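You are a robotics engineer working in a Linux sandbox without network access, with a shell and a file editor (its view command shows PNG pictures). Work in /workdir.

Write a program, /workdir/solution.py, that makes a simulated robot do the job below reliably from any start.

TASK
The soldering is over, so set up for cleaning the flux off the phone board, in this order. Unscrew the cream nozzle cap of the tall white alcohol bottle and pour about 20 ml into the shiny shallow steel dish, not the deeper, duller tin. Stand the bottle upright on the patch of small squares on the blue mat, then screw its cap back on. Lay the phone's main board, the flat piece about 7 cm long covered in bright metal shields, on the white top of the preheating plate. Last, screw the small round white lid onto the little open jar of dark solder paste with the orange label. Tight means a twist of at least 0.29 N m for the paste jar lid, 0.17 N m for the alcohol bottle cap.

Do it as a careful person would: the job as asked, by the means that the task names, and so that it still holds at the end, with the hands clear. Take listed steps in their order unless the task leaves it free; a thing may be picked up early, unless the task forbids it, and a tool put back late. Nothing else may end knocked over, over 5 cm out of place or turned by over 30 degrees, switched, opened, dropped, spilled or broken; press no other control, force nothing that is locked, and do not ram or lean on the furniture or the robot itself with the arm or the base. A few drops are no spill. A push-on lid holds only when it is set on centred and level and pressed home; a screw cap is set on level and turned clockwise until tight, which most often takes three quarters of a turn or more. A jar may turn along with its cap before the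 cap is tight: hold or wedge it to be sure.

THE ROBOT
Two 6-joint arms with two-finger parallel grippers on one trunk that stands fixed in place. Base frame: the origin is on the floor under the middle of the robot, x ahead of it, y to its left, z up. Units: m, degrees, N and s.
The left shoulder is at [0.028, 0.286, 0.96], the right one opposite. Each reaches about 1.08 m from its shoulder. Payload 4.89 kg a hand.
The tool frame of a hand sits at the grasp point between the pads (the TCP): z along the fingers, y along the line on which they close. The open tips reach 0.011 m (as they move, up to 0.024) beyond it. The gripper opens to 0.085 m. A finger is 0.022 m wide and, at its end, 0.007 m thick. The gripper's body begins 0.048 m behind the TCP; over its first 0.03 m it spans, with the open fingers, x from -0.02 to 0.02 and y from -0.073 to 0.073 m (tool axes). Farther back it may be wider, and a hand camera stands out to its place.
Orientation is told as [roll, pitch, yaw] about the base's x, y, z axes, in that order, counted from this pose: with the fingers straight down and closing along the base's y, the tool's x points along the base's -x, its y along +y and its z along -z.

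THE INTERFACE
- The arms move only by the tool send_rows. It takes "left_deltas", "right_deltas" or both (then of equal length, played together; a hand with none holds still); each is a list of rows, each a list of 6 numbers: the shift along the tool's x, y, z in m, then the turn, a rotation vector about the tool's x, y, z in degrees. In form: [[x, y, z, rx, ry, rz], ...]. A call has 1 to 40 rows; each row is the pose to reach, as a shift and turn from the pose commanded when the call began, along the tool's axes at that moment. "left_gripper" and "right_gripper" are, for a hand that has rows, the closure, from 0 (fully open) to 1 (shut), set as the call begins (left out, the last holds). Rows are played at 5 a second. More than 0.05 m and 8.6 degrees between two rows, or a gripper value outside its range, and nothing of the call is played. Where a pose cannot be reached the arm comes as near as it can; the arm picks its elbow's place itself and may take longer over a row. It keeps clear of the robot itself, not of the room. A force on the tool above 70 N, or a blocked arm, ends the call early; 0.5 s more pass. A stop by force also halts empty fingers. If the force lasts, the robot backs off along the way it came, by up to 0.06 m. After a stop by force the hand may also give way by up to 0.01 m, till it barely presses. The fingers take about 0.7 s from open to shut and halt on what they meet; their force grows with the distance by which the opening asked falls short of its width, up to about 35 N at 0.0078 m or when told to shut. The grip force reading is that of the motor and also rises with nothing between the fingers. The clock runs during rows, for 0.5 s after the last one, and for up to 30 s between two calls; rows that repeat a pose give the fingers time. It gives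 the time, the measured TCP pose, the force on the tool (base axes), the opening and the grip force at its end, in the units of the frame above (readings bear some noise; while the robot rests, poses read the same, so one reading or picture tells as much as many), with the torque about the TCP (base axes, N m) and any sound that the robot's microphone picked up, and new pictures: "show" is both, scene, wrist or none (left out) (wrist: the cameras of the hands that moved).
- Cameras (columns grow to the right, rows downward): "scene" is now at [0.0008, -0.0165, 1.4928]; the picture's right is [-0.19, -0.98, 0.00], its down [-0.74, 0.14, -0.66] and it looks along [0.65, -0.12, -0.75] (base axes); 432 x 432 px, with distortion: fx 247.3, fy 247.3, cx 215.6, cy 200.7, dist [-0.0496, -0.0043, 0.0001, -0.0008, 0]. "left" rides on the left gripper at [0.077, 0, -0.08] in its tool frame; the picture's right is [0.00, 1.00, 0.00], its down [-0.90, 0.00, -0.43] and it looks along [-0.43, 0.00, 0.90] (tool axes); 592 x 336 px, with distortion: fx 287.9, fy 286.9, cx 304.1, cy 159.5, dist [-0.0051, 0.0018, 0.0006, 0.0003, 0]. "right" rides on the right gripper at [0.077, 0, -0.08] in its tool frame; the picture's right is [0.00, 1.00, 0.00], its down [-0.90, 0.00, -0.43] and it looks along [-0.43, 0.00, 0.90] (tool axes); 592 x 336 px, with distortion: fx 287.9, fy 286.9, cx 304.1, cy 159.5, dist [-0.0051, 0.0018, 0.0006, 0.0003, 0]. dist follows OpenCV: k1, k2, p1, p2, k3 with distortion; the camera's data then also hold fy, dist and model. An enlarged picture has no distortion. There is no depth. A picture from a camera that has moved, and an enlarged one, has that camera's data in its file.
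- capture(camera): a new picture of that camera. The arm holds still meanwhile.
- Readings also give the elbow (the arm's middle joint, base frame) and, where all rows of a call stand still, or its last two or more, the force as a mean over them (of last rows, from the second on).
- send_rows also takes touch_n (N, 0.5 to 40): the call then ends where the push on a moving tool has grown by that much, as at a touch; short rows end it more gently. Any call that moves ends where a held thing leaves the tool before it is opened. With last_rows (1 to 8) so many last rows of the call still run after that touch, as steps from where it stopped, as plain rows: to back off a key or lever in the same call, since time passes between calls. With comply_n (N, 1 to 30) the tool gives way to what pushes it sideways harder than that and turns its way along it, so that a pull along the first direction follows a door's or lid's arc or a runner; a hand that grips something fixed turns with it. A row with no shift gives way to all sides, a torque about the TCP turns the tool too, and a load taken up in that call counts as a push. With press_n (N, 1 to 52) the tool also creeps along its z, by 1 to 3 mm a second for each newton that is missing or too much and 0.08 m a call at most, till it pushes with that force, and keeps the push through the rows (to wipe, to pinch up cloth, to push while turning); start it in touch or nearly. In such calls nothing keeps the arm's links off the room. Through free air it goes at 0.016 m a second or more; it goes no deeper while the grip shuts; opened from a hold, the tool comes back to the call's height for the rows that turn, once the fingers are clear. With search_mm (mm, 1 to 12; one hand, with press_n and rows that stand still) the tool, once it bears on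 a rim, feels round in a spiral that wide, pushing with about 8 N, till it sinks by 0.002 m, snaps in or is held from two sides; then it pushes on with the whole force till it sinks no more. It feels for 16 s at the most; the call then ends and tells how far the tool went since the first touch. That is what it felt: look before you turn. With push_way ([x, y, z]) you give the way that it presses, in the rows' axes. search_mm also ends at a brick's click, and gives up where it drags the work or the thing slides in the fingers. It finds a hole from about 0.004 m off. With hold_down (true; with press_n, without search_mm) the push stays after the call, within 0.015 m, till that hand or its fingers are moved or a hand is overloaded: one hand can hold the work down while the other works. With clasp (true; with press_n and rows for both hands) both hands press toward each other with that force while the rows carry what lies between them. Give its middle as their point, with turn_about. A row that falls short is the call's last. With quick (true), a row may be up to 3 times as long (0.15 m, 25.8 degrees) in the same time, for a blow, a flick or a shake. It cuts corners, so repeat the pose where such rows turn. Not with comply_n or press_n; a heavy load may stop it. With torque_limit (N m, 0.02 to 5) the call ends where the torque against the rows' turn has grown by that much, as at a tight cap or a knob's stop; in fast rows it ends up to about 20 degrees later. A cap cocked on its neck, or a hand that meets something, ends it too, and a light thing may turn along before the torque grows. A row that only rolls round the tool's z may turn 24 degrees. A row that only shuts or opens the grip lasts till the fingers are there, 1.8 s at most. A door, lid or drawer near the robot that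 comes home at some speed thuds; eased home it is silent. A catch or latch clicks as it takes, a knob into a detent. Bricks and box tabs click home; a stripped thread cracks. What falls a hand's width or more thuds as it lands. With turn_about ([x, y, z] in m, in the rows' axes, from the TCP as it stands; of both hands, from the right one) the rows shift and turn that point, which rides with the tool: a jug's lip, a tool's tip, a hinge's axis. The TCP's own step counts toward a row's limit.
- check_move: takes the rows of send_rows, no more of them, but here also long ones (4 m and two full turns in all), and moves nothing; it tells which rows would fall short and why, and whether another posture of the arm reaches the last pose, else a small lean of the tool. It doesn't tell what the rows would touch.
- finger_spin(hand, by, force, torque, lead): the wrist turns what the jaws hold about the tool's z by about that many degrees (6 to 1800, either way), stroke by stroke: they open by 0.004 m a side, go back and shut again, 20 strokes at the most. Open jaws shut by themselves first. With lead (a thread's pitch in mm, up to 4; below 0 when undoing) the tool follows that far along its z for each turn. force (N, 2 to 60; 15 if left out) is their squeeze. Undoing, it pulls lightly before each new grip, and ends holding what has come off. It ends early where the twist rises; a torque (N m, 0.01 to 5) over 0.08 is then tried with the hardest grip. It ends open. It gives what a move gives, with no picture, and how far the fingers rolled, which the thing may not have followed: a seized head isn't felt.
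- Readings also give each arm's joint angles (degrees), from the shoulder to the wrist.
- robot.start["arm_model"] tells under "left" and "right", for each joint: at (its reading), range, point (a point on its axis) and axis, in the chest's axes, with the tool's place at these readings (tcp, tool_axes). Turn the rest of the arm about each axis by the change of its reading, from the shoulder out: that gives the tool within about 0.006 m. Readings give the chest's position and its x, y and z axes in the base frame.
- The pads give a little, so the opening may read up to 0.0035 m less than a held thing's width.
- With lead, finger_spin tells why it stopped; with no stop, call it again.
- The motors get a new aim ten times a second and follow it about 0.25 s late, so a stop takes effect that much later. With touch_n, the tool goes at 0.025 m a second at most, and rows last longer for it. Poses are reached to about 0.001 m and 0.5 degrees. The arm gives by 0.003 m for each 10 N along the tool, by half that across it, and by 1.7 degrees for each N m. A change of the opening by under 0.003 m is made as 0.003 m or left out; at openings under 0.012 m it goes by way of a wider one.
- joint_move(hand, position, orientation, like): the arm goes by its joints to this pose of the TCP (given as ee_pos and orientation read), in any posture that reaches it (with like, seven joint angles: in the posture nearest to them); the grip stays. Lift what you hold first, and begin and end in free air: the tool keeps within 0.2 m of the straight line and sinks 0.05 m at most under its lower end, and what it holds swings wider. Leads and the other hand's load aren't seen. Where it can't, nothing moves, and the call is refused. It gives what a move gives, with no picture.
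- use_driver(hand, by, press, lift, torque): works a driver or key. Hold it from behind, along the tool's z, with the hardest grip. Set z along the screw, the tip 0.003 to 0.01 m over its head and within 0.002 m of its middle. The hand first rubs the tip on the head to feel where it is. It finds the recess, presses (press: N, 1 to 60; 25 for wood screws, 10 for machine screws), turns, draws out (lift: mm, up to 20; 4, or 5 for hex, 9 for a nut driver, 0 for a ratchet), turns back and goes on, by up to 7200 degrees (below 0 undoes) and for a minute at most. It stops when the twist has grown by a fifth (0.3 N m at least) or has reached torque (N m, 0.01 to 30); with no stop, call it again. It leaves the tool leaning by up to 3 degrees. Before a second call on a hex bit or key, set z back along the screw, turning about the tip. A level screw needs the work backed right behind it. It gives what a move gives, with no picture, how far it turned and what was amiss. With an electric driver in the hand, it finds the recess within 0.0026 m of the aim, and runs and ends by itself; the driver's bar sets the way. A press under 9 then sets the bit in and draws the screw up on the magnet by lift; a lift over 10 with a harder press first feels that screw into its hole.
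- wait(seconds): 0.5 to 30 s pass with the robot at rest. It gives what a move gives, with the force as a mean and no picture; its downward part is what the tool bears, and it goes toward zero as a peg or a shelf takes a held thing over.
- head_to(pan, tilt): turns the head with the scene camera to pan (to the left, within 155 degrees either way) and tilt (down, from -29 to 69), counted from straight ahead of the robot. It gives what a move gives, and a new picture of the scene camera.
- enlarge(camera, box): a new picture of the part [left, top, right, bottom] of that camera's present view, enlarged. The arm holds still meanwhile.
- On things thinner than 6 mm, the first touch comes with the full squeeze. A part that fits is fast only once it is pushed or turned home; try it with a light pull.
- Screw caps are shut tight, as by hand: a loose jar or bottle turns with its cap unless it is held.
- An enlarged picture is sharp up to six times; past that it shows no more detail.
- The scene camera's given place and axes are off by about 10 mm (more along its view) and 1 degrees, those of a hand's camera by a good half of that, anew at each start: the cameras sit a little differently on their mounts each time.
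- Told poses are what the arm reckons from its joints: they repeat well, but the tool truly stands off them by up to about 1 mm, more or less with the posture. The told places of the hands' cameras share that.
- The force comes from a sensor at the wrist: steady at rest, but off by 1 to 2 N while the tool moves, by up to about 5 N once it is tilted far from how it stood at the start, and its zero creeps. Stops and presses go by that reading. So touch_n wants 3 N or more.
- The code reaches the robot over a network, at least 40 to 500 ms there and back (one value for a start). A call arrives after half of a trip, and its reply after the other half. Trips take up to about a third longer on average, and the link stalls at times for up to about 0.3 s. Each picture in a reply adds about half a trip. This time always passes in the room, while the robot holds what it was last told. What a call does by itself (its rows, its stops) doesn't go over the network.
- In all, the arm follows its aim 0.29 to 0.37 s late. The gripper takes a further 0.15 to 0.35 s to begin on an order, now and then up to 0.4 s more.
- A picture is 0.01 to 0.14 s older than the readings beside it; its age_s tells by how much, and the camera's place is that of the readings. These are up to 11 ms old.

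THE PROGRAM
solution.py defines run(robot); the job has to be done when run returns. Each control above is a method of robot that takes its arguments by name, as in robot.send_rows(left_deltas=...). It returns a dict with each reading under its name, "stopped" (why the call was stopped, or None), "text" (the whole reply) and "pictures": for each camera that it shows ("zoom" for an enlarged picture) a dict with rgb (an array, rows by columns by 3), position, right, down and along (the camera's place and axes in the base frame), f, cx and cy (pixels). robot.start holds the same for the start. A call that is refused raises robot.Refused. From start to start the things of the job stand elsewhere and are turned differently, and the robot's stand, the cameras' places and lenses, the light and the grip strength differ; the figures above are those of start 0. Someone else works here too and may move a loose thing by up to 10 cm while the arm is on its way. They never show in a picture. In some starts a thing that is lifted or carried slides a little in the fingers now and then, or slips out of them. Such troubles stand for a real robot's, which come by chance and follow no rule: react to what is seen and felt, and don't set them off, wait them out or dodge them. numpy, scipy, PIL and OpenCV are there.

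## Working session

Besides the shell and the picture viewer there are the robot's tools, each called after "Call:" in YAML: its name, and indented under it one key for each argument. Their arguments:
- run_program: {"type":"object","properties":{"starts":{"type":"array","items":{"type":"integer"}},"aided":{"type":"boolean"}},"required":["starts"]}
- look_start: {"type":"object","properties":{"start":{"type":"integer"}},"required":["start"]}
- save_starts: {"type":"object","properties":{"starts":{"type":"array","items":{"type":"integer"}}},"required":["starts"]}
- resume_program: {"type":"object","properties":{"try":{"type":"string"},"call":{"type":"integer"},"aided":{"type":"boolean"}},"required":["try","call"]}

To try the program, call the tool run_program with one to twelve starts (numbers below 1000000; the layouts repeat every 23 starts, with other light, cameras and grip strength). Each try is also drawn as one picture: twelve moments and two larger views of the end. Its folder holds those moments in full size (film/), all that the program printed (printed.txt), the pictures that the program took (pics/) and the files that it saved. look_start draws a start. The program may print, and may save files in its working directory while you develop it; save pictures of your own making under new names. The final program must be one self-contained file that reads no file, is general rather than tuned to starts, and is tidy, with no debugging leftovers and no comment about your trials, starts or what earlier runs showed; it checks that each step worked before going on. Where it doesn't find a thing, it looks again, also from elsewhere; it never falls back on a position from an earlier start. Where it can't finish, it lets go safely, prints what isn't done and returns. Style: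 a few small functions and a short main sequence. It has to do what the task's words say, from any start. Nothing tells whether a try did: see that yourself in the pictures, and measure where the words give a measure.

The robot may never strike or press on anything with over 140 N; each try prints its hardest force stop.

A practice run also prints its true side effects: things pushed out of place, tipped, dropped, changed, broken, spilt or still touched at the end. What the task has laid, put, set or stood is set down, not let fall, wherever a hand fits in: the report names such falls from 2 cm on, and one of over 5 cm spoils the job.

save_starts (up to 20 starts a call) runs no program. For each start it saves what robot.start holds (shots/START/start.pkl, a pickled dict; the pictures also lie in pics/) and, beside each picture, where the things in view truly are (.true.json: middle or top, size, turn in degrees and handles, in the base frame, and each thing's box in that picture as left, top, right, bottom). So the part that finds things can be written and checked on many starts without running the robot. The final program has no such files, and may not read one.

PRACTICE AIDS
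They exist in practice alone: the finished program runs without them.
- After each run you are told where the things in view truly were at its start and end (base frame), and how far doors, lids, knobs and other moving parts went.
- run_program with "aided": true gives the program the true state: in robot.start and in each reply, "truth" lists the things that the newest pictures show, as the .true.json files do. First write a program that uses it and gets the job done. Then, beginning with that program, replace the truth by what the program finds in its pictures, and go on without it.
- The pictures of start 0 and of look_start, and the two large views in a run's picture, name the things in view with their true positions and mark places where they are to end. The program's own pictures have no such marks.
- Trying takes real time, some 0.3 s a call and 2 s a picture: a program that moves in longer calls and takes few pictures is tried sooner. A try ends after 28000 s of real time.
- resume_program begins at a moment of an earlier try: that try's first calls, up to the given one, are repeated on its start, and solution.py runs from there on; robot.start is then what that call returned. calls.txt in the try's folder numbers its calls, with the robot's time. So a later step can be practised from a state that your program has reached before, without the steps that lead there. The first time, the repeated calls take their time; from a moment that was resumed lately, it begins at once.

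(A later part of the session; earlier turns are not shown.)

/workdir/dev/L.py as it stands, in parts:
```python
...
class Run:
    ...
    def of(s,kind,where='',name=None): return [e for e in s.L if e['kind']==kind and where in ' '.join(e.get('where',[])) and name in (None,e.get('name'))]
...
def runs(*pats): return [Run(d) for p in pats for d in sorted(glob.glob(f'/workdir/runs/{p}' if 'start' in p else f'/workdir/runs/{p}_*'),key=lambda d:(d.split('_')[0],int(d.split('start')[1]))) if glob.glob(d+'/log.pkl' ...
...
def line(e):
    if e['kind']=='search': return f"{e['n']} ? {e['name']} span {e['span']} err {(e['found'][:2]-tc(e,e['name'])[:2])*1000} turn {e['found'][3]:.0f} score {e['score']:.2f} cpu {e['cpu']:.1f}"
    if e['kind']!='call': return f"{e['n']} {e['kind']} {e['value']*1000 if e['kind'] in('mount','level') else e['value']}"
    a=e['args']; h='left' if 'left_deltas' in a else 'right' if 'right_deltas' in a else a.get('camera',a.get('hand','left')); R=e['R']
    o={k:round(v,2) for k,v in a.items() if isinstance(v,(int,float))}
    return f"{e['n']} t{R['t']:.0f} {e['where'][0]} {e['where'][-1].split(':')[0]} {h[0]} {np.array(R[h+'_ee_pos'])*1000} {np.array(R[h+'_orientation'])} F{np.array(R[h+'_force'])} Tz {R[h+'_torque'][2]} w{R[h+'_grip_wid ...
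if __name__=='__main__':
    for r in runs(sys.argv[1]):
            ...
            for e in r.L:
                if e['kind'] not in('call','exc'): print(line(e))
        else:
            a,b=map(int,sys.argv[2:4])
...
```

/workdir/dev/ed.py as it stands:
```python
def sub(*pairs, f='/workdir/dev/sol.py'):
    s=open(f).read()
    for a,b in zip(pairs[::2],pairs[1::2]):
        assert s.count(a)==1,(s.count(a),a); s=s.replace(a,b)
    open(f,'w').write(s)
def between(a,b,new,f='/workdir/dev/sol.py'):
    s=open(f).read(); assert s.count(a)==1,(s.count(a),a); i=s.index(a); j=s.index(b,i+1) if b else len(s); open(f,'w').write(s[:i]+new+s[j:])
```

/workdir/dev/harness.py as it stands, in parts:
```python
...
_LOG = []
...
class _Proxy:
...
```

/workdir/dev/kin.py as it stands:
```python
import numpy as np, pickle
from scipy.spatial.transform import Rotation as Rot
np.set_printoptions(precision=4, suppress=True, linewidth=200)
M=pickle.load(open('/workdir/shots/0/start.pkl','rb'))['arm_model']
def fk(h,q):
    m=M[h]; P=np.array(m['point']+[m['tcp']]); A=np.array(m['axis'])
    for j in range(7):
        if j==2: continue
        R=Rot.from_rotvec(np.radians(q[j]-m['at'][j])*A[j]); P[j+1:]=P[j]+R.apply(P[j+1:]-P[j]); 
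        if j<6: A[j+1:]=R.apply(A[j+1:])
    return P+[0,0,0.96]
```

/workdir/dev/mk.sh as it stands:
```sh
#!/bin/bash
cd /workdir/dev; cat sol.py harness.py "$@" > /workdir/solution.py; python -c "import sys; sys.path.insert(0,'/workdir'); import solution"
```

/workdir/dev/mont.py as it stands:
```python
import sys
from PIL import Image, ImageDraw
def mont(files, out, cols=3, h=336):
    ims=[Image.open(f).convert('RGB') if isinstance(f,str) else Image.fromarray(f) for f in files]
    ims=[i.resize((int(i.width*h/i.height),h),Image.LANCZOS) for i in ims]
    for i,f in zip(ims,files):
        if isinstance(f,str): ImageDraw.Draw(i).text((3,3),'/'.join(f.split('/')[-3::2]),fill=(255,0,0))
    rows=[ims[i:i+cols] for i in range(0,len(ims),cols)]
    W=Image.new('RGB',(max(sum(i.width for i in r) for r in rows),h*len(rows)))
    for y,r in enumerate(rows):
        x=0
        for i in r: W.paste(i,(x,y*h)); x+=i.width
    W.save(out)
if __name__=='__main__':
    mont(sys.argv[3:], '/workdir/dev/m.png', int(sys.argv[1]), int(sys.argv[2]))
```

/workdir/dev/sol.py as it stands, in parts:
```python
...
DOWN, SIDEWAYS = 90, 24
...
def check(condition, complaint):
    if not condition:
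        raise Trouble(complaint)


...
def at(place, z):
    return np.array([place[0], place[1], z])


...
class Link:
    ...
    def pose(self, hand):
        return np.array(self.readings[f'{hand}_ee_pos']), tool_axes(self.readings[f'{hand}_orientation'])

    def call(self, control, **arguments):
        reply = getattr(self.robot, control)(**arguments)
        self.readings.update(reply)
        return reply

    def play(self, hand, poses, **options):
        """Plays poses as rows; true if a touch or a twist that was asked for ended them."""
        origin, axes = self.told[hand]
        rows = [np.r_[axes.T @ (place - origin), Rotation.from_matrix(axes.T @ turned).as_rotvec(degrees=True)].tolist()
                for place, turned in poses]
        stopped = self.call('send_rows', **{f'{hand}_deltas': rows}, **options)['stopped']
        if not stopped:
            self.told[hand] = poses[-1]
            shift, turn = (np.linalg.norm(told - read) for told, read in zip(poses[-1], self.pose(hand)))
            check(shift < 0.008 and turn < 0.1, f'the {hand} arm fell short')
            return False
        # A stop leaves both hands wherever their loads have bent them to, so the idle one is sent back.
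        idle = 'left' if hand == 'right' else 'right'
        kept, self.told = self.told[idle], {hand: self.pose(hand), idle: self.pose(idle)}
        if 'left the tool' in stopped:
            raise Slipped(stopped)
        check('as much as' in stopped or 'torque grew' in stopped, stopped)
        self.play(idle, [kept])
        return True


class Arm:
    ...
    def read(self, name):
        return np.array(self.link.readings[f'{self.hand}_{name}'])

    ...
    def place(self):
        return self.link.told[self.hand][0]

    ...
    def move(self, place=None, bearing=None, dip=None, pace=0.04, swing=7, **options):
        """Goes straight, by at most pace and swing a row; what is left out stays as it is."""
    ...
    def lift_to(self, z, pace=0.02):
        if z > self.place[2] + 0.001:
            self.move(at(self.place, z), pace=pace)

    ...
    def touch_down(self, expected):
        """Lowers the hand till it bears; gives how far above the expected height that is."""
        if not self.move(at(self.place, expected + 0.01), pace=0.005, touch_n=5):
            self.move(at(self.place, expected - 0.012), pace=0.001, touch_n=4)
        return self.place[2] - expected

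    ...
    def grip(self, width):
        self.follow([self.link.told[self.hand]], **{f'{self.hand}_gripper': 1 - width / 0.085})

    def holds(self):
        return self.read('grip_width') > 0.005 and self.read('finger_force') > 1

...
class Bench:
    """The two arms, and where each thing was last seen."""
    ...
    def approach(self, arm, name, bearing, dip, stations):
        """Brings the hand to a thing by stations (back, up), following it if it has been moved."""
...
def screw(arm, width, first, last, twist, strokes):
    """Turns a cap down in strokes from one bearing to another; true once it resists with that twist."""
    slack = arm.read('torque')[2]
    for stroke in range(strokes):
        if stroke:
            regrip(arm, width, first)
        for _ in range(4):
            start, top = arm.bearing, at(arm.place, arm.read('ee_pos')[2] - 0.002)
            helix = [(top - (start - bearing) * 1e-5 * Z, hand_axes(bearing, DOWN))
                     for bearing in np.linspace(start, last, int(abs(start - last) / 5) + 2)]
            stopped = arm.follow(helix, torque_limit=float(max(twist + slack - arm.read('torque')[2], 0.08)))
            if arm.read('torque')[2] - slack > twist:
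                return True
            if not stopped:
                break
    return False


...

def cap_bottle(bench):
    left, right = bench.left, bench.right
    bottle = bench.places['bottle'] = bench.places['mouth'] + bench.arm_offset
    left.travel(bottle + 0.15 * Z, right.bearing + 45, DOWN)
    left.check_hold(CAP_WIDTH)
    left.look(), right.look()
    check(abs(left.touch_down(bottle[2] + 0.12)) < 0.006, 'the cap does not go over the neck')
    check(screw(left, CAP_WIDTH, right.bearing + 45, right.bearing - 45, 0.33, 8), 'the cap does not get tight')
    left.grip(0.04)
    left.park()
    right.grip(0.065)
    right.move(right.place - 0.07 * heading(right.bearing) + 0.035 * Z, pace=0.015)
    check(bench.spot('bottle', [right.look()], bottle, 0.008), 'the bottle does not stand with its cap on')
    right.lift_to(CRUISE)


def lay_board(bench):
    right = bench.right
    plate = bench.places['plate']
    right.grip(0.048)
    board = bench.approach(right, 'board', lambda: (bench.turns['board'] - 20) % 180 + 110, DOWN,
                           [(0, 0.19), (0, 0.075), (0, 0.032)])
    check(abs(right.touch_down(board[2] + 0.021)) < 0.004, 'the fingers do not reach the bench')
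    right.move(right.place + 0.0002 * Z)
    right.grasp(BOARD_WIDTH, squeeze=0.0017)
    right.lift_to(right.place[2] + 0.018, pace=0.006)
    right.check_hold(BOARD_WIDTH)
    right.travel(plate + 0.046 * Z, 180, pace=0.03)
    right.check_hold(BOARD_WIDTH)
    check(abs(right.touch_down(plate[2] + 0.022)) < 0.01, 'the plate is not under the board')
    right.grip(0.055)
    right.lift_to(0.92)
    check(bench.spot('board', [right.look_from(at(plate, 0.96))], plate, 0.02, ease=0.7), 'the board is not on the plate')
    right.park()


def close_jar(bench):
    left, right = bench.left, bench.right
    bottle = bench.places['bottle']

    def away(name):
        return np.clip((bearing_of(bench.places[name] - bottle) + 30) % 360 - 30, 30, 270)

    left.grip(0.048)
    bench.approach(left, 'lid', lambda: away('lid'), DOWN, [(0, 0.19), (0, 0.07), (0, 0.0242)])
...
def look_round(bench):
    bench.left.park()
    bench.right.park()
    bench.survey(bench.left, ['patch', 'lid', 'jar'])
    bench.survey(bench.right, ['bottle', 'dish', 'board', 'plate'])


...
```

```bash
cd /workdir/dev; python L.py 019_start4 s | tail -n +20 | cut -c1-90; python - <<'E'
from L import *
for r in runs('019'):
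    print(r.id,[(round(66-e['R']['right_orientation'][1],1),round(float(e['value'])*1000,1)) for e in r.of('level')])
E
```

```text
94 ? dish span 0.012 err [  5.9 -10.8] turn 0 score 0.73 cpu 0.0
103 ? dish span 0.012 err [ 2.5 -5.9] turn 0 score 0.73 cpu 0.0
105 ? dish span 0.008 err [ 3.6 -7.9] turn 0 score 0.61 cpu 0.0
105 level 9.20000000000001
107 ? dish span 0.008 err [ 2.8 -8.1] turn 0 score 0.59 cpu 0.0
107 level 9.10000000000001
109 ? dish span 0.008 err [ 2.3 -8.5] turn 0 score 0.59 cpu 0.0
109 level 9.00000000000001
111 ? dish span 0.008 err [ 3.6 -7.9] turn 0 score 0.60 cpu 0.0
111 level 9.20000000000001
113 ? dish span 0.008 err [ 2.9 -8.3] turn 0 score 0.58 cpu 0.0
113 level 9.00000000000001
115 ? dish span 0.008 err [ 3.1 -7.8] turn 0 score 0.60 cpu 0.0
115 level 9.300000000000011
117 ? dish span 0.008 err [ 3.2 -8. ] turn 0 score 0.60 cpu 0.0
117 level 9.20000000000001
119 ? dish span 0.008 err [ 3.6 -7.9] turn 0 score 0.60 cpu 0.0
119 level 9.10000000000001
121 ? dish span 0.008 err [ 3.3 -8. ] turn 0 score 0.60 cpu 0.0
121 level 9.20000000000001
123 ? dish span 0.008 err [ 3.7 -7.9] turn 0 score 0.60 cpu 0.0
123 level 9.20000000000001
125 ? dish span 0.008 err [ 3.7 -8. ] turn 0 score 0.62 cpu 0.0
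125 level 9.20000000000001
127 ? dish span 0.008 err [ 3.5 -7.9] turn 0 score 0.61 cpu 0.0
127 level 9.20000000000001
129 ? dish span 0.008 err [ 3.5 -7.8] turn 0 score 0.58 cpu 0.0
129 level 9.700000000000012
131 ? dish span 0.008 err [ 3.4 -8.5] turn 0 score 0.59 cpu 0.0
131 level 11.100000000000016
133 ? dish span 0.008 err [ 2.8 -8.2] turn 0 score 0.60 cpu 0.0
133 level 13.800000000000024
135 ? dish span 0.008 err [ 3.2 -8.5] turn 0 score 0.62 cpu 0.0
135 level 14.900000000000027
141 ? jar span 0.012 err [-18.5 -18.3] turn 0 score 0.24 cpu 0.0
141 ? jar span 0.13 err [83.4 41. ] turn 0 score 0.42 cpu 0.0
153 ? jar span 0.2 err [-4.1  4.6] turn 0 score 0.83 cpu 0.3
154 ? lid span 0.012 err [-2.5  3.5] turn 0 score 0.78 cpu 0.0
165 ? mouth span 0.01 err [0.2 0.4] turn 0 score 0.81 cpu 0.0
196 ? bottle span 0.008 err [-0.5  2.2] turn 0 score 0.72 cpu 0.0
201 ? board span 0.012 err [-1.2  0.9] turn 343 score 0.81 cpu 0.0
203 ? board span 0.008 err [-0.8  0.6] turn 344 score 0.74 cpu 0.0
205 ? board span 0.008 err [-0.8 -0.1] turn 344 score 0.61 cpu 0.0
223 ? board span 0.02 err [-1.2 -0.5] turn 273 score 0.52 cpu 0.0
228 ? lid span 0.012 err [-0.7  2.6] turn 0 score 0.76 cpu 0.0
230 ? lid span 0.008 err [-0.5  0.7] turn 0 score 0.73 cpu 0.0
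232 ? lid span 0.008 err [-0.2 -0.1] turn 0 score 0.57 cpu 0.0
238 ? jar span 0.012 err [ 0.  -0.1] turn 0 score 0.92 cpu 0.0
240 ? jar span 0.008 err [0.3 0.5] turn 0 score 0.82 cpu 0.0
019_start0 [(39.8, 9.1), (53.0, 9.1), (56.0, 9.1), (59.0, 9.1), (61.9, 9.1), (64.8, 9.1), (68.0, 9.1), (71.0, 9.1), (73.9, 9.0), (76.9, 9.1), (79.9, 9.3), (82.9, 9.3), (85.8, 9.7), (88.9, 11.2), (91.8, 14.1), (92.9, 15.5)]
019_start1 [(40.1, 9.2), (53.2, 9.2), (55.8, 9.2), (59.0, 9.1), (62.0, 9.2), (65.0, 9.1), (67.9, 9.1), (71.1, 9.1), (74.0, 9.1), (77.0, 9.1), (80.0, 9.1), (83.0, 9.1), (86.0, 9.1), (88.9, 9.5), (92.0, 11.3), (95.0, 13.5), (96.4, 14.8)]
019_start4 [(40.1, 9.2), (52.9, 9.1), (56.0, 9.0), (58.9, 9.2), (61.8, 9.0), (64.9, 9.3), (68.0, 9.2), (70.9, 9.1), (74.0, 9.2), (77.0, 9.2), (80.0, 9.2), (83.1, 9.2), (85.9, 9.7), (88.9, 11.1), (92.0, 13.8), (93.0, 14.9)]
```

```bash
cd /workdir/dev; python L.py 019_start4 170 296 lid jar cap| grep -v ' ? ' | sed -e 's/  */ /g; s/touch_n/tn/; s/_gripper//; s/torque_limit/tl/; s/stopped in row/STOP/; s/close_jar/cj/; s/cap_bottle/cb/; s/lay_board/lb/' | cut -c1-125 | grep -v ' look '
```

```text
019_start4
170 t311 cb:605 play l [535.7 101.6 882.4] [ -0.1 0. -42.7] F[ 0.9 -0.4 -0.1] Tz 0.03 w24.4/39.0 {'tn': 5} 
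171 t314 cb:605 play l [535.5 101.6 875. ] [ -0.1 0.1 -42.7] F[-0.2 0.1 1. ] Tz 0.02 w24.4/38.7 {'tn': 4} STOP 12 (lef
172 t316 cb:605 play r [536. 94.5 808.5] [ 0.7 65.9 -87. ] F[-0.3 -1.6 1.5] Tz 0.01 w38.1/38.7 
173 t321 cb:606 play l [535.9 101.5 874. ] [ -0.1 0.1 -132.4] F[-1.3 0.3 4.6] Tz 0.04 w24.4/38.7 {'tl': 0.33} 
174 t322 cb:606 play l [535.8 101.6 874.1] [ -0.1 0.1 -132.4] F[-0.5 0.1 0.7] Tz 0.04 w24.4/39.0 
175 t324 cb:606 play l [535.8 101.6 874.1] [ -0.1 0.1 -132.9] F[-0.1 -0.2 0.2] Tz 0.01 w33.6/0.1 {'left': 0.61} 
176 t327 cb:606 play l [535.6 101.5 874. ] [ -0.1 0.1 -42.7] F[ 0. -0.1 0.4] Tz 0.01 w33.6/0.2 
177 t329 cb:606 play l [535.6 101.6 874.1] [ -0.1 0.1 -42.7] F[ 0.5 -0.2 0.3] Tz 0.01 w24.4/38.7 {'left': 0.85} 
178 t334 cb:606 play l [535.6 101.4 873.1] [ 0. 0.1 -132.7] F[-1.2 0.5 4.7] Tz 0.04 w24.4/38.7 {'tl': 0.32} 
179 t335 cb:606 play l [535.5 101.5 873.1] [ 0. 0.1 -132.7] F[-0.4 0. 0.7] Tz 0.04 w24.4/38.5 
180 t337 cb:606 play l [535.5 101.5 873.1] [ 0. 0.1 -132.7] F[ 0.1 -0.3 0.5] Tz 0.01 w33.3/0.1 {'left': 0.61} 
181 t341 cb:606 play l [535.3 101.4 873.1] [ 0. 0.1 -42.5] F[0.1 0. 0.1] Tz 0.02 w33.3/0.0 
182 t342 cb:606 play l [535.4 101.5 873.2] [ 0. 0.1 -42.6] F[0.7 0.2 0.2] Tz 0.04 w24.4/39.0 {'left': 0.85} 
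183 t348 cb:606 play l [535.7 101.4 872.1] [ 0. 0.1 -132.1] F[-1.3 0.4 4.5] Tz 0.32 w24.4/38.7 {'tl': 0.29} 
184 t349 cb:606 play l [535.7 101.5 872.1] [ 0.1 0.1 -132.1] F[-0.3 -0.1 0. ] Tz 0.31 w24.4/38.4 
185 t351 cb:606 play l [535.7 101.5 872.1] [ 0.1 0.1 -132.6] F[ 0.1 -0.4 -0.2] Tz 0.0 w33.6/0.0 {'left': 0.61} 
186 t354 cb:606 play l [535.5 101.5 872.2] [ 0. 0.2 -42.6] F[ 0.4 -0.5 0.1] Tz 0.0 w33.6/0.1 
187 t356 cb:606 play l [535.5 101.5 872.3] [ 0.1 0.1 -42.7] F[ 0.1 -0.5 0.1] Tz 0.0 w24.4/38.4 {'left': 0.85} 
188 t358 cb:606 play l [535.4 101.6 872.3] [ 0.1 0.2 -47.7] F[-0.9 0.8 0.2] Tz -0.3 w24.1/39.0 {'tl': 0.33} STOP 4 (left
189 t359 cb:606 play r [536.3 94.6 808.5] [ 0. 66.1 -87.7] F[ 0.8 -4. 1.5] Tz 0.29 w38.1/38.9 
190 t364 cb:606 play l [535.3 101.3 871.8] [ 0. -0.4 -131.1] F[-4.6 -1.3 5.1] Tz 0.63 w24.1/38.9 {'tl': 0.63} 
191 t366 cb:607 play l [534.8 100.9 872.1] [ 0.2 -0.4 -130.5] F[ 0.1 -0.1 -0.5] Tz 0.01 w40.3/0.0 {'left': 0.53} 
192 t368 cb:608 play l [535.3 100.9 950.2] [ -0.1 0. -132. ] F[ 0.1 -0.3 -0.1] Tz -0.01 w40.3/0.1 
193 t373 cb:608 play l [ 517.8 379.5 1040. ] [0. 0.2 0.7] F[ 0.4 -0.2 0.2] Tz 0.0 w40.3/0.1 
194 t374 cb:609 play r [536.1 95.5 808.9] [ 0.3 65.9 -88. ] F[-0.6 -1.3 1.5] Tz -0.08 w65.5/0.1 {'right': 0.24} 
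195 t377 cb:610 play r [537.9 25.4 843.9] [ 0.2 66. -88.1] F[-0.6 -0.8 0.8] Tz -0.08 w65.5/0.0 
 lid [570. 190. 757.] -90.0 0
 jar [662. 127. 768.] 52.0 0
 cap [536. 102. 868.] 52.0 0
197 t379 cb:612 play r [537.6 25.3 950. ] [ 0.2 65.9 -88. ] F[-0.6 -1.6 0.8] Tz -0.09 w65.5/0.1 
198 t381 lb:618 play r [537.6 25.3 950. ] [ 0.3 65.9 -88. ] F[-0.5 -1.8 0.8] Tz -0.06 w47.6/0.1 {'right': 0.44} 
199 t387 lb:619 play r [ 603.6 -110.3 950.7] [-0.2 0. 73.5] F[-1.1 0. 0.7] Tz 0.04 w47.6/0.1 
200 t389 lb:619 play r [ 604. -110.3 940.5] [-0.2 0.1 73.4] F[-0.6 -0.7 0.7] Tz 0.03 w47.6/0.0 
 jar [662. 127. 768.] 52.0 0
 cap [536. 102. 868.] 52.0 0
202 t395 lb:619 play r [ 604.1 -111.2 825.5] [-0.1 0.1 72.4] F[-1.1 -0.3 0.8] Tz 0.03 w47.6/0.1 {'tn': 10} 
 jar [662. 127. 768.] 52.0 0
 cap [536. 102. 868.] 52.0 0
204 t398 lb:619 play r [ 604.3 -111.3 782.5] [-0.1 0.2 73.9] F[-1.3 -0.7 1. ] Tz 0.02 w47.6/0.0 {'tn': 10} 
 lid [570. 190. 757.] -90.0 0
 jar [662. 127. 768.] 52.0 0
 cap [536. 102. 868.] 52.0 0
206 t400 lb:619 play r [ 604.3 -112.4 782.3] [-0.1 0.2 73.9] F[-1.1 -0.3 0.5] Tz 0.01 w47.6/0.0 
207 t401 lb:621 play r [ 604.2 -112.4 781.6] [-0.1 0.2 73.9] F[-1.3 -0.2 0.5] Tz 0.03 w47.6/0.1 {'tn': 5} 
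208 t405 lb:621 play r [ 604.7 -112.3 771.5] [ 0. 0.2 73.9] F[-1.1 -0.5 1.6] Tz 0.05 w47.9/0.5 {'tn': 4} STOP 14 (rig
209 t406 lb:621 play l [ 519.8 380.1 1039.9] [0.1 0.2 0.1] F[-0.4 -0.2 -0.6] Tz 0.01 w40.3/0.0 
210 t407 lb:622 play r [ 604.7 -112.4 771.5] [-0.1 0.2 73.9] F[-1.2 -0.9 1.2] Tz 0.05 w47.6/0.3 
211 t409 lb:623 play r [ 604.8 -112.4 772.8] [ 0. 0.1 73.9] F[-1.4 -0.3 3.7] Tz 0.05 w38.4/4.6 {'right': 0.57} 
212 t411 lb:624 play r [ 604.6 -112.1 789.6] [-0.1 0.2 73.9] F[-0.8 -0.5 -0.3] Tz 0.02 w38.1/3.5 
213 t413 lb:626 play r [ 604.3 -112.5 874.7] [-0.1 0.1 73.9] F[-0.9 -0.2 -0.2] Tz 0.04 w38.1/3.5 
214 t416 lb:626 play r [ 854.7 -111.5 875.2] [0.1 0.2 0.1] F[-1.5 -0.5 0.5] Tz 0.04 w38.1/3.9 
215 t417 lb:626 play r [ 854.5 -111.5 875.4] [0.1 0. 0.2] F[-1.2 -0.5 0.2] Tz 0.04 w38.1/3.4 
216 t419 lb:628 play r [ 855.5 -111.4 860.8] [0.1 0.1 0.2] F[-0.9 -0.3 0.6] Tz 0.04 w38.1/3.5 {'tn': 5} 
217 t423 lb:628 play r [ 855.4 -111.3 852.2] [0.1 0.1 0.2] F[-0.6 -0.6 1.2] Tz 0.05 w38.1/3.6 {'tn': 4} STOP 14 (rig
218 t424 lb:628 play l [ 519.8 380. 1039.9] [0.1 0.2 0.1] F[-0.1 -0.2 -0.1] Tz 0.0 w40.3/0.0 
219 t426 lb:629 play r [ 855.4 -111.4 852.3] [0.1 0. 0.2] F[-0.6 -0.5 0.8] Tz 0.04 w54.9/0.1 {'right': 0.35} 
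220 t427 lb:630 play r [ 854.9 -111.3 919.7] [0.1 0.1 0.2] F[-0.7 -0.4 -0.1] Tz 0.02 w54.9/0.1 
221 t429 lb:631 play r [ 855.6 -110.6 959.6] [0.1 0. 0.2] F[-0.7 -0.6 -0.4] Tz 0.03 w54.9/0.2 
222 t430 lb:631 play r [ 855.3 -110.6 959.7] [0.1 0.1 0.2] F[-0.5 -0.6 -0.3] Tz 0.04 w54.9/0.0 
 jar [662. 127. 768.] 52.0 0
224 t434 lb:632 play r [ 518. -378.3 1039.8] [ 0.1 0. -0.2] F[-0.8 -0.5 0.6] Tz 0.04 w54.9/0.1 
225 t435 cj:642 play l [ 519.8 379.9 1039.9] [0.1 0.2 0.1] F[ 0.5 -0.7 -0.4] Tz 0.0 w48.4/0.1 {'left': 0.44} 
226 t440 cj:643 play l [ 567.5 193.5 1039.9] [ 0.1 0.2 -109.6] F[ 0.4 -0.4 -0.4] Tz 0.01 w48.4/0.1 
227 t441 cj:643 play l [567.3 193.5 942.9] [ 0.1 0.1 -109.5] F[ 0.4 -0.5 -0.1] Tz 0.0 w48.4/0.0 
 lid [570. 190. 757.] -90.0 0
 jar [662. 127. 768.] 52.0 0
 cap [536. 102. 868.] 52.0 0
229 t448 cj:643 play l [569. 192.6 822.7] [ 0. 0.1 -111. ] F[ 0.3 -0.3 0. ] Tz 0.0 w48.4/0.1 {'tn': 10} 
 lid [570. 190. 757.] -90.0 0
 jar [662. 127. 768.] 52.0 0
 cap [536. 102. 868.] 52.0 0
231 t451 cj:643 play l [569.6 190.6 777.2] [ 0. 0.1 -111.5] F[ 0.2 -0.2 0.4] Tz 0.03 w48.4/0.1 {'tn': 10} 
 lid [570. 190. 757.] -90.0 0
 jar [662. 127. 768.] 52.0 0
 cap [536. 102. 868.] 52.0 0
233 t453 cj:643 play l [569.6 189.7 777.5] [ 0. 0.1 -112. ] F[-0.1 -0.4 -0.1] Tz 0.01 w48.4/0.1 
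234 t455 cj:644 play l [569.6 189.8 777.5] [ 0. 0.1 -112. ] F[ 0. -0.5 0.3] Tz 0.01 w35.6/15.2 {'left': 0.62} 
235 t457 cj:645 play l [569.7 189.7 825.3] [ 0. 0.1 -112. ] F[-0.2 -0.1 -0.6] Tz 0.0 w35.6/14.8 
236 t458 cj:645 play l [636.6 103.5 824.8] [ 0.2 0. -127.8] F[-0.1 -0.4 0.4] Tz 0.0 w35.6/14.6 
237 t460 cj:645 play l [636.5 104. 825. ] [ 0.3 0. -127.8] F[-0.6 -0.1 0.5] Tz 0.0 w35.6/15.0 
 lid [637. 104. 806.] -105.0 3
 jar [662. 127. 768.] 52.0 0
 cap [536. 102. 868.] 52.0 0
239 t462 cj:645 play l [649.2 111.1 823.3] [ 0.3 0. -127.8] F[-0.2 -0.7 0.1] Tz -0.01 w35.6/14.8 {'tn': 10} 
 lid [650. 111. 804.] -105.0 3
 jar [662. 127. 768.] 52.0 0
 cap [536. 102. 868.] 52.0 0
241 t464 cj:645 play l [650.5 111.7 823. ] [ 0.3 0. -127.8] F[-0.1 -0.1 -0.2] Tz 0.02 w35.6/15.2 
242 t465 cj:647 play l [662.1 126.8 823.2] [ 0.3 0. -127.8] F[ 0.3 -0.9 -0.1] Tz -0.01 w35.6/15.2 
243 t466 cj:648 play l [662.2 127.7 814.2] [ 0.3 0. -127.8] F[ 0.1 -0.5 -0.1] Tz 0.03 w35.6/14.8 {'tn': 5} 
244 t470 cj:648 play l [662.3 127.3 805.4] [ 0.3 0. -127.8] F[-0.4 -0.1 0.1] Tz 0.02 w35.6/14.6 {'tn': 4} STOP 12 (lef
245 t471 cj:648 play r [ 520.2 -380. 1040.4] [ 0. 0.2 -0.2] F[-0.5 -0.3 0.3] Tz 0.01 w54.9/0.1 
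246 t472 cj:650 play l [662.3 127.3 805.4] [ 0.3 0. -128.3] F[-0.3 -0.8 0. ] Tz 0.02 w35.6/37.6 {'left': 0.72} 
247 t476 cj:651 play l [662.6 127.2 804.9] [ -0.4 -0.2 -172. ] F[-1.3 -0.1 4.3] Tz 0.03 w35.6/37.4 {'tl': 0.3} 
248 t477 cj:651 play l [662.7 127.3 805. ] [ -0.3 -0.2 -172. ] F[ 0. -0.1 0.4] Tz 0.01 w35.6/37.4 
249 t478 cj:651 play l [662.7 127.3 805. ] [ -0.3 -0.2 -172. ] F[ 0.4 -0.7 0.1] Tz 0.01 w44.5/0.0 {'left': 0.48} 
250 t481 cj:651 play l [662.8 127.3 805.1] [ -0.3 -0.2 -128.2] F[ 0.1 -0.9 0.1] Tz 0.01 w44.8/0.1 
251 t482 cj:651 play l [662.8 127.2 805.3] [ -0.3 -0.2 -127.8] F[-0.2 -0.2 0.3] Tz 0.02 w36.1/38.7 {'left': 0.72} 
252 t485 cj:651 play l [662.1 126.8 805. ] [ -0.1 -0.6 -171.9] F[-2.6 -1.3 4.3] Tz 0.05 w36.1/38.2 {'tl': 0.3} 
253 t487 cj:651 play l [662.2 126.8 805. ] [ -0.1 -0.4 -172. ] F[-0.1 -0.2 -0.1] Tz 0.02 w36.1/38.9 
254 t488 cj:651 play l [662.2 126.9 805. ] [ -0.1 -0.4 -172. ] F[ 0.4 -0.3 -0.5] Tz 0.01 w44.8/0.0 {'left': 0.48} 
255 t491 cj:651 play l [662.7 127.2 805.1] [ -0.3 0. -128.1] F[ 0.4 -0.8 -0.1] Tz 0.0 w44.8/0.1 
256 t492 cj:651 play l [662.5 127.3 805.9] [ -0.4 -0.1 -128.1] F[ 0.5 -0.3 1.8] Tz 0.0 w36.1/38.8 {'left': 0.72} 
257 t496 cj:651 play l [662.7 126.8 805.6] [ -0.1 -0.4 -172.1] F[-1.4 -1.4 4.8] Tz 0.03 w36.1/38.8 {'tl': 0.32} 
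258 t498 cj:657 play l [662.7 127.2 845.5] [ -0.2 -0.4 -172.1] F[ 0.1 -0.2 -1. ] Tz 0.0 w36.1/39.2 
259 t499 cj:658 play l [662.7 127.2 845.3] [ -0.2 -0.4 -172.1] F[ 0.2 -0.3 -1. ] Tz 0.0 w35.6/38.7 
260 t504 cj:659 play l [662.7 126.3 845.4] [ -0.1 0.5 -48.9] F[-0.1 -0.7 -1.1] Tz 0.01 w35.6/38.6 
261 t505 cj:660 play r [ 520.2 -379.9 1040.4] [-0.1 0.2 -0.2] F[-0.5 -0.2 0.4] Tz 0.01 w54.9/0.0 {'right': 0.35} 
262 t509 cj:661 play r [ 665.1 46.8 1040.6] [ 0. 67.5 -88.6] F[ 0.1 -1.8 1. ] Tz 0.01 w54.9/0.1 
263 t512 cj:661 play r [665.4 46.7 826. ] [ 0.1 68. -88.4] F[ 0.1 -1. 2. ] Tz 0.05 w54.9/0.0 
 lid [664. 125. 824.] -114.0 1
 jar [664. 125. 808.] 142.0 1
 cap [536. 102. 868.] 52.0 0
265 t515 cj:663 play r [663.5 116.5 803.7] [ 0. 67.9 -88.6] F[ 0.4 -1.8 1.6] Tz 0.08 w54.9/0.2 
266 t516 cj:664 play r [664. 115.9 803.3] [ 0.3 67.9 -88.4] F[ 2.3 -1.7 1. ] Tz -0.05 w33.3/38.7 {'right': 0.75} 
267 t521 cj:665 play l [664.1 127. 844.1] [ -0.5 0.2 -128.9] F[ 2.5 -0.5 2.1] Tz 0.05 w35.6/38.4 {'tl': 0.48} 
268 t522 cj:665 play l [664.1 127.1 844.6] [ -0.5 0.2 -128.9] F[ 3.1 -0.7 1. ] Tz 0.04 w35.6/38.5 
269 t524 cj:665 play l [663.1 126.2 843.5] [ -0.2 -0.2 -128.9] F[-0.1 -0.3 -0.2] Tz 0.0 w44.5/0.0 {'left': 0.48} 
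270 t527 cj:665 play l [663.1 126.6 843.5] [ -0.3 0.2 -49. ] F[-0.5 -0.3 -0.3] Tz 0.0 w44.5/0.1 
271 t529 cj:665 play l [662.8 126.5 843.8] [ -0.4 0.2 -49.1] F[-1.5 -1.7 0.6] Tz 0.01 w35.6/38.3 {'left': 0.72} 
272 t534 cj:665 play l [664. 126.4 842.6] [ -0.4 0.2 -128.4] F[ 2. -1.6 2.9] Tz 0.37 w35.6/39.0 {'tl': 0.47} 
273 t535 cj:665 play l [663.9 126.2 843.6] [ -0.4 0.2 -128.4] F[ 2.6 -1.7 1.2] Tz 0.37 w35.6/38.7 
274 t536 cj:665 play l [663. 126.6 842.6] [ -0.1 -0.2 -128.9] F[ 0.5 -0.5 -0.1] Tz 0.0 w44.0/0.0 {'left': 0.48} 
275 t540 cj:665 play l [662.9 126.4 842.5] [ 0. 0.5 -48.9] F[-0.3 -0.7 -0.3] Tz 0.01 w44.5/0.1 
276 t542 cj:665 play l [662.7 126.3 842.8] [ -0.3 0.4 -48.9] F[-1.4 -1.5 0.8] Tz 0.01 w36.1/38.6 {'left': 0.72} 
277 t543 cj:665 play l [663.2 126.9 842.2] [ -0.5 0.2 -57.5] F[ 0.1 -0.4 -0.1] Tz -0.06 w36.1/39.5 {'tl': 0.47} STOP 4 (left
278 t545 cj:665 play r [663.4 116.1 802.7] [ 0.2 67.8 -88.7] F[1.7 0.9 1.4] Tz -0.03 w33.3/39.1 
279 t549 cj:665 play l [662.1 126.9 840.7] [ -0.1 -0.2 -127.4] F[-4.4 -0.5 3.9] Tz 0.56 w35.3/38.7 {'tl': 0.45} 
280 t550 cj:666 play l [662. 127. 841.2] [ -0.1 -0.2 -127.5] F[-4. -0.7 2.5] Tz 0.53 w35.3/38.9 
281 t552 cj:666 play l [661.1 127.2 841.8] [ -0.4 -0.3 -127. ] F[ 0. -0.4 -0.1] Tz 0.0 w45.1/0.0 {'left': 0.48} 
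282 t556 cj:666 play l [662.9 126.9 840.7] [ 0. 0. -48.3] F[-0.2 -0.7 -0.2] Tz 0.0 w45.1/0.1 
283 t558 cj:666 play l [663.3 127.5 841.1] [ 0.1 -0.1 -48.4] F[ 2.2 0.7 -0.3] Tz 0.03 w35.3/38.3 {'left': 0.72} 
284 t560 cj:667 play r [662.6 115.3 802.4] [ 0.4 67.8 -88.4] F[-0.1 -1. 1.5] Tz 0.01 w54.9/0.2 {'right': 0.35} 
285 t562 cj:668 play r [664.3 46.8 829.5] [ 0.4 67.9 -88.5] F[ 0.1 -1.1 0.9] Tz 0.03 w54.9/0.0 
 lid [662. 129. 819.] 30.0 2
 jar [662. 129. 806.] 97.0 2
 cap [536. 102. 868.] 52.0 0
287 t565 cj:670 play r [664.8 46.7 949.7] [ 0.4 67.8 -88.5] F[-0.3 -1.4 0.9] Tz -0.02 w54.9/0.0 
288 t569 cj:670 play r [ 518.8 -380.4 1039.9] [ 0.2 0.1 -0.2] F[-0.3 0. 0.5] Tz 0.03 w54.9/0.0 
289 t574 cj:671 play l [662.9 126.6 840.5] [ -0.1 -0.1 -171.4] F[ 0. -0.3 -0.9] Tz 0.02 w35.3/39.3 
290 t575 cj:672 play l [662.9 126.7 840.4] [ 0. -0.1 -171.3] F[ 0.1 0. -0.1] Tz 0.02 w35.3/38.6 
291 t577 cj:673 play l [662.8 126.7 815. ] [ 0. -0.1 -171.3] F[ 0.5 -0.6 -0.2] Tz 0.02 w35.3/39.0 {'tn': 5} 
292 t581 cj:673 play l [662.6 126.6 803.6] [ 0. 0. -171.3] F[ 0.2 -0.5 0.8] Tz 0.02 w35.3/38.3 {'tn': 4} STOP 16 (lef
293 t582 cj:673 play r [ 520.2 -380. 1040.2] [ 0. 0.1 -0.2] F[-0.9 0.2 0.1] Tz 0.05 w54.9/0.0 
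294 t584 cj:674 play l [662.6 126.6 803.6] [ 0. -0.1 -171.3] F[ 0.2 0.1 -0.2] Tz 0.02 w50.4/0.1 {'left': 0.41} 
295 t587 cj:675 play l [662.5 126.7 949.9] [ 0. -0.1 -171.3] F[ 0. -0.5 -0.1] Tz -0.02 w50.4/0.0 
296 t593 cj:675 play l [ 520.2 380.8 1040.1] [-0.2 -0.2 -0.2] F[ 0.5 -0.3 -0.4] Tz 0.01 w50.4/0.0 
```

```bash
cd /workdir/dev; python - <<'E'
s=open('L.py').read()
s=s.replace("                    print(line(e))\n","                    print(short(line(e)))\n").replace("if __name__","""def short(t):
    for a,b in [('touch_n','tn'),('_gripper',''),('stopped in row','STOP'),(' play',''),("'",''),('[ ','['),(' ]',']')]: t=t.replace(a,b)
    return re.sub(' +',' ',t)
if __name__""")
open('L.py','w').write(s)
E
python L.py 019_start0 -6 0 board; python L.py 019_start1 -2 0; python - <<'E'
from L import *
r=runs('019_start1')[0]; print(r.calls[290]['extra'], r.calls[289]['right_joint angles'], r.calls[290]['right_joint angles'])
import kin; print(kin.M['right']['range'])
for r in runs('019'):
    for e in r.of('call','lay_board'):
        if 'grasp' in ' '.join(e['where']): print(short(line(r.calls[e['n']-3])),short(line(e)),sep='\n')
E
```

```text
019_start0
198 t361 lay_board:619 look r [566. -257.9 781.5] [0. 0. 68.5] F[-0.5 -0.7 0.1] Tz 0.0 w48.4/0.0 
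       board [ 570. -258.  751.] -22.0 0
198 ? board span 0.008 err [-0.7 -0.7] turn 339 score 0.57 cpu 0.0
199 t362 lay_board:619 r [565.9 -257.9 781.5] [0. 0. 68.5] F[-0.5 -0.7 -0.2] Tz 0.0 w48.4/0.1 
200 t364 lay_board:621 r [565.8 -258. 780.5] [0. 0. 68.5] F[-0.7 -0.8 0.] Tz 0.0 w48.4/0.1 {tn: 5} 
201 t367 lay_board:621 r [566. -257.9 771.4] [0. 0. 68.5] F[-0.8 0. 0.4] Tz 0.0 w48.4/0.0 {tn: 4} STOP 13 (rig
202 t368 lay_board:621 l [519.5 379.9 1039.9] [-0.2 0.3 0.] F[-0.2 -0.6 0.6] Tz 0.0 w40.0/0.0 
203 t369 lay_board:622 r [566. -258. 771.4] [0. 0. 68.5] F[-0.6 -0.4 -0.6] Tz 0.0 w48.4/0.1 
204 t372 lay_board:623 r [566.1 -258.3 773.6] [-0.3 -0.1 69.] F[-0.1 -0.3 0.8] Tz -0.02 w36.4/0.0 {right: 0.57} STOP 1 (righ
019_start1
288 t461 close_jar:669 look r [443.3 79.9 829.9] [-0.1 67.9 -79.6] F[-1.1 -0.7 0.7] Tz -0.16 w54.7/0.0 
289 t464 close_jar:670 r [443.1 79.9 950.] [-0.2 67.8 -79.7] F[-1. -1. 0.4] Tz -0.17 w54.7/0.0 
290 t468 close_jar:670 r [511.4 -381.1 1040.6] [0.2 0.2 -0.7] F[0. 0.3 -0.2] Tz -0.01 w54.7/0.0 
["right joints allow a turn about the tool's z of: [180.0, -160.0]"] [18.1, 25.9, 0.0, 121.9, 165.8, 23.4, 109.6] [-12.3, -6.1, 0.0, 110.8, 104.4, 89.9, -11.6]
[[-170.0, 170.0], [-95.0, 112.0], [0.0, 0.0], [2.0, 164.0], [-66.0, 273.0], [-170.0, 170.0], [-175.0, 175.0]]
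201 t367 lay_board:621 r [566. -257.9 771.4] [0. 0. 68.5] F[-0.8 0. 0.4] Tz 0.0 w48.4/0.0 {tn: 4} STOP 13 (rig
204 t372 lay_board:623 r [566.1 -258.3 773.6] [-0.3 -0.1 69.] F[-0.1 -0.3 0.8] Tz -0.02 w36.4/0.0 {right: 0.57} STOP 1 (righ
208 t331 lay_board:621 r [535.7 -79.3 771.3] [ 0. 0. -43.5] F[-0.2 0. 0.4] Tz 0.0 w47.7/0.0 {tn: 4} STOP 13 (rig
211 t334 lay_board:623 r [536.1 -79.4 772.6] [ 0. 0. -43.5] F[-0.1 0.3 3.2] Tz 0.01 w38.1/4.4 {right: 0.57} 
208 t405 lay_board:621 r [604.7 -112.3 771.5] [0. 0.2 73.9] F[-1.1 -0.5 1.6] Tz 0.05 w47.9/0.5 {tn: 4} STOP 14 (rig
211 t409 lay_board:623 r [604.8 -112.4 772.8] [0. 0.1 73.9] F[-1.4 -0.3 3.7] Tz 0.05 w38.4/4.6 {right: 0.57} 
```

```bash
cd /workdir/dev; python - <<'E'
from ed import *
sub('''            shift, turn = (np.linalg.norm(told - read) for told, read in zip(poses[-1], self.pose(hand)))
            check(shift < 0.008 and turn < 0.1, f'the {hand} arm fell short')
''','''            if not self.arrived(hand):
                self.call('wait', seconds=1)
            check(self.arrived(hand), f'the {hand} arm fell short')
''','''    def call(self, control''','''    def arrived(self, hand):
        shift, turn = (np.linalg.norm(told - read) for told, read in zip(self.told[hand], self.pose(hand)))
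        return shift < 0.006 and turn < 0.08

    def call(self, control''')
E
cat > x1.py <<'E'
def _run(robot):
    bench = Bench(robot); right = bench.right
    look_round(bench); out = []
    combos = [(d, a) for d in (0.0003, 0.0008, 0.0013) for a in (0.0364, 0.0371, 0.0378, 0.0385)]
    np.random.default_rng(int(right.read('ee_pos')[0]*1e4)).shuffle(combos)
    for i, (d, a) in enumerate(combos):
        right.grip(0.048)
        board = bench.approach(right, 'board', lambda: (bench.turns['board'] - 20) % 180 + 110, DOWN, [(0, 0.19), (0, 0.075), (0, 0.032)][2*(i > 0):])
        right.touch_down(board[2] + 0.021); z0 = right.place[2]; res = ''
        try:
            right.move(right.place + d * Z); right.grip(a); res += f"z{(right.read('ee_pos')[2]-z0)*1000:.1f} w{right.read('grip_width')*1000:.1f}/{right.read('finger_force')}"
            right.lift_to(right.place[2] + 0.012, pace=0.006); res += f" {right.read('finger_force')}"
            p, b = right.place, right.bearing
            right.move(p + [0.0, 0, 0.004], b + 20); right.move(p, b); right.link.call('wait', seconds=3); res += f" {right.read('finger_force')}"
            right.move(at(p, z0 + 0.0015), pace=0.004); res += ' OK' if right.holds() else ' no'
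        except Slipped: res += ' SLIP'
        out.append((d, a, res)); right.grip(0.048)
    _LOG.append(dict(kind='out', n=_Proxy.n, value=sorted(out)))
E
./mk.sh x1.py
```

```text
(no output)
```

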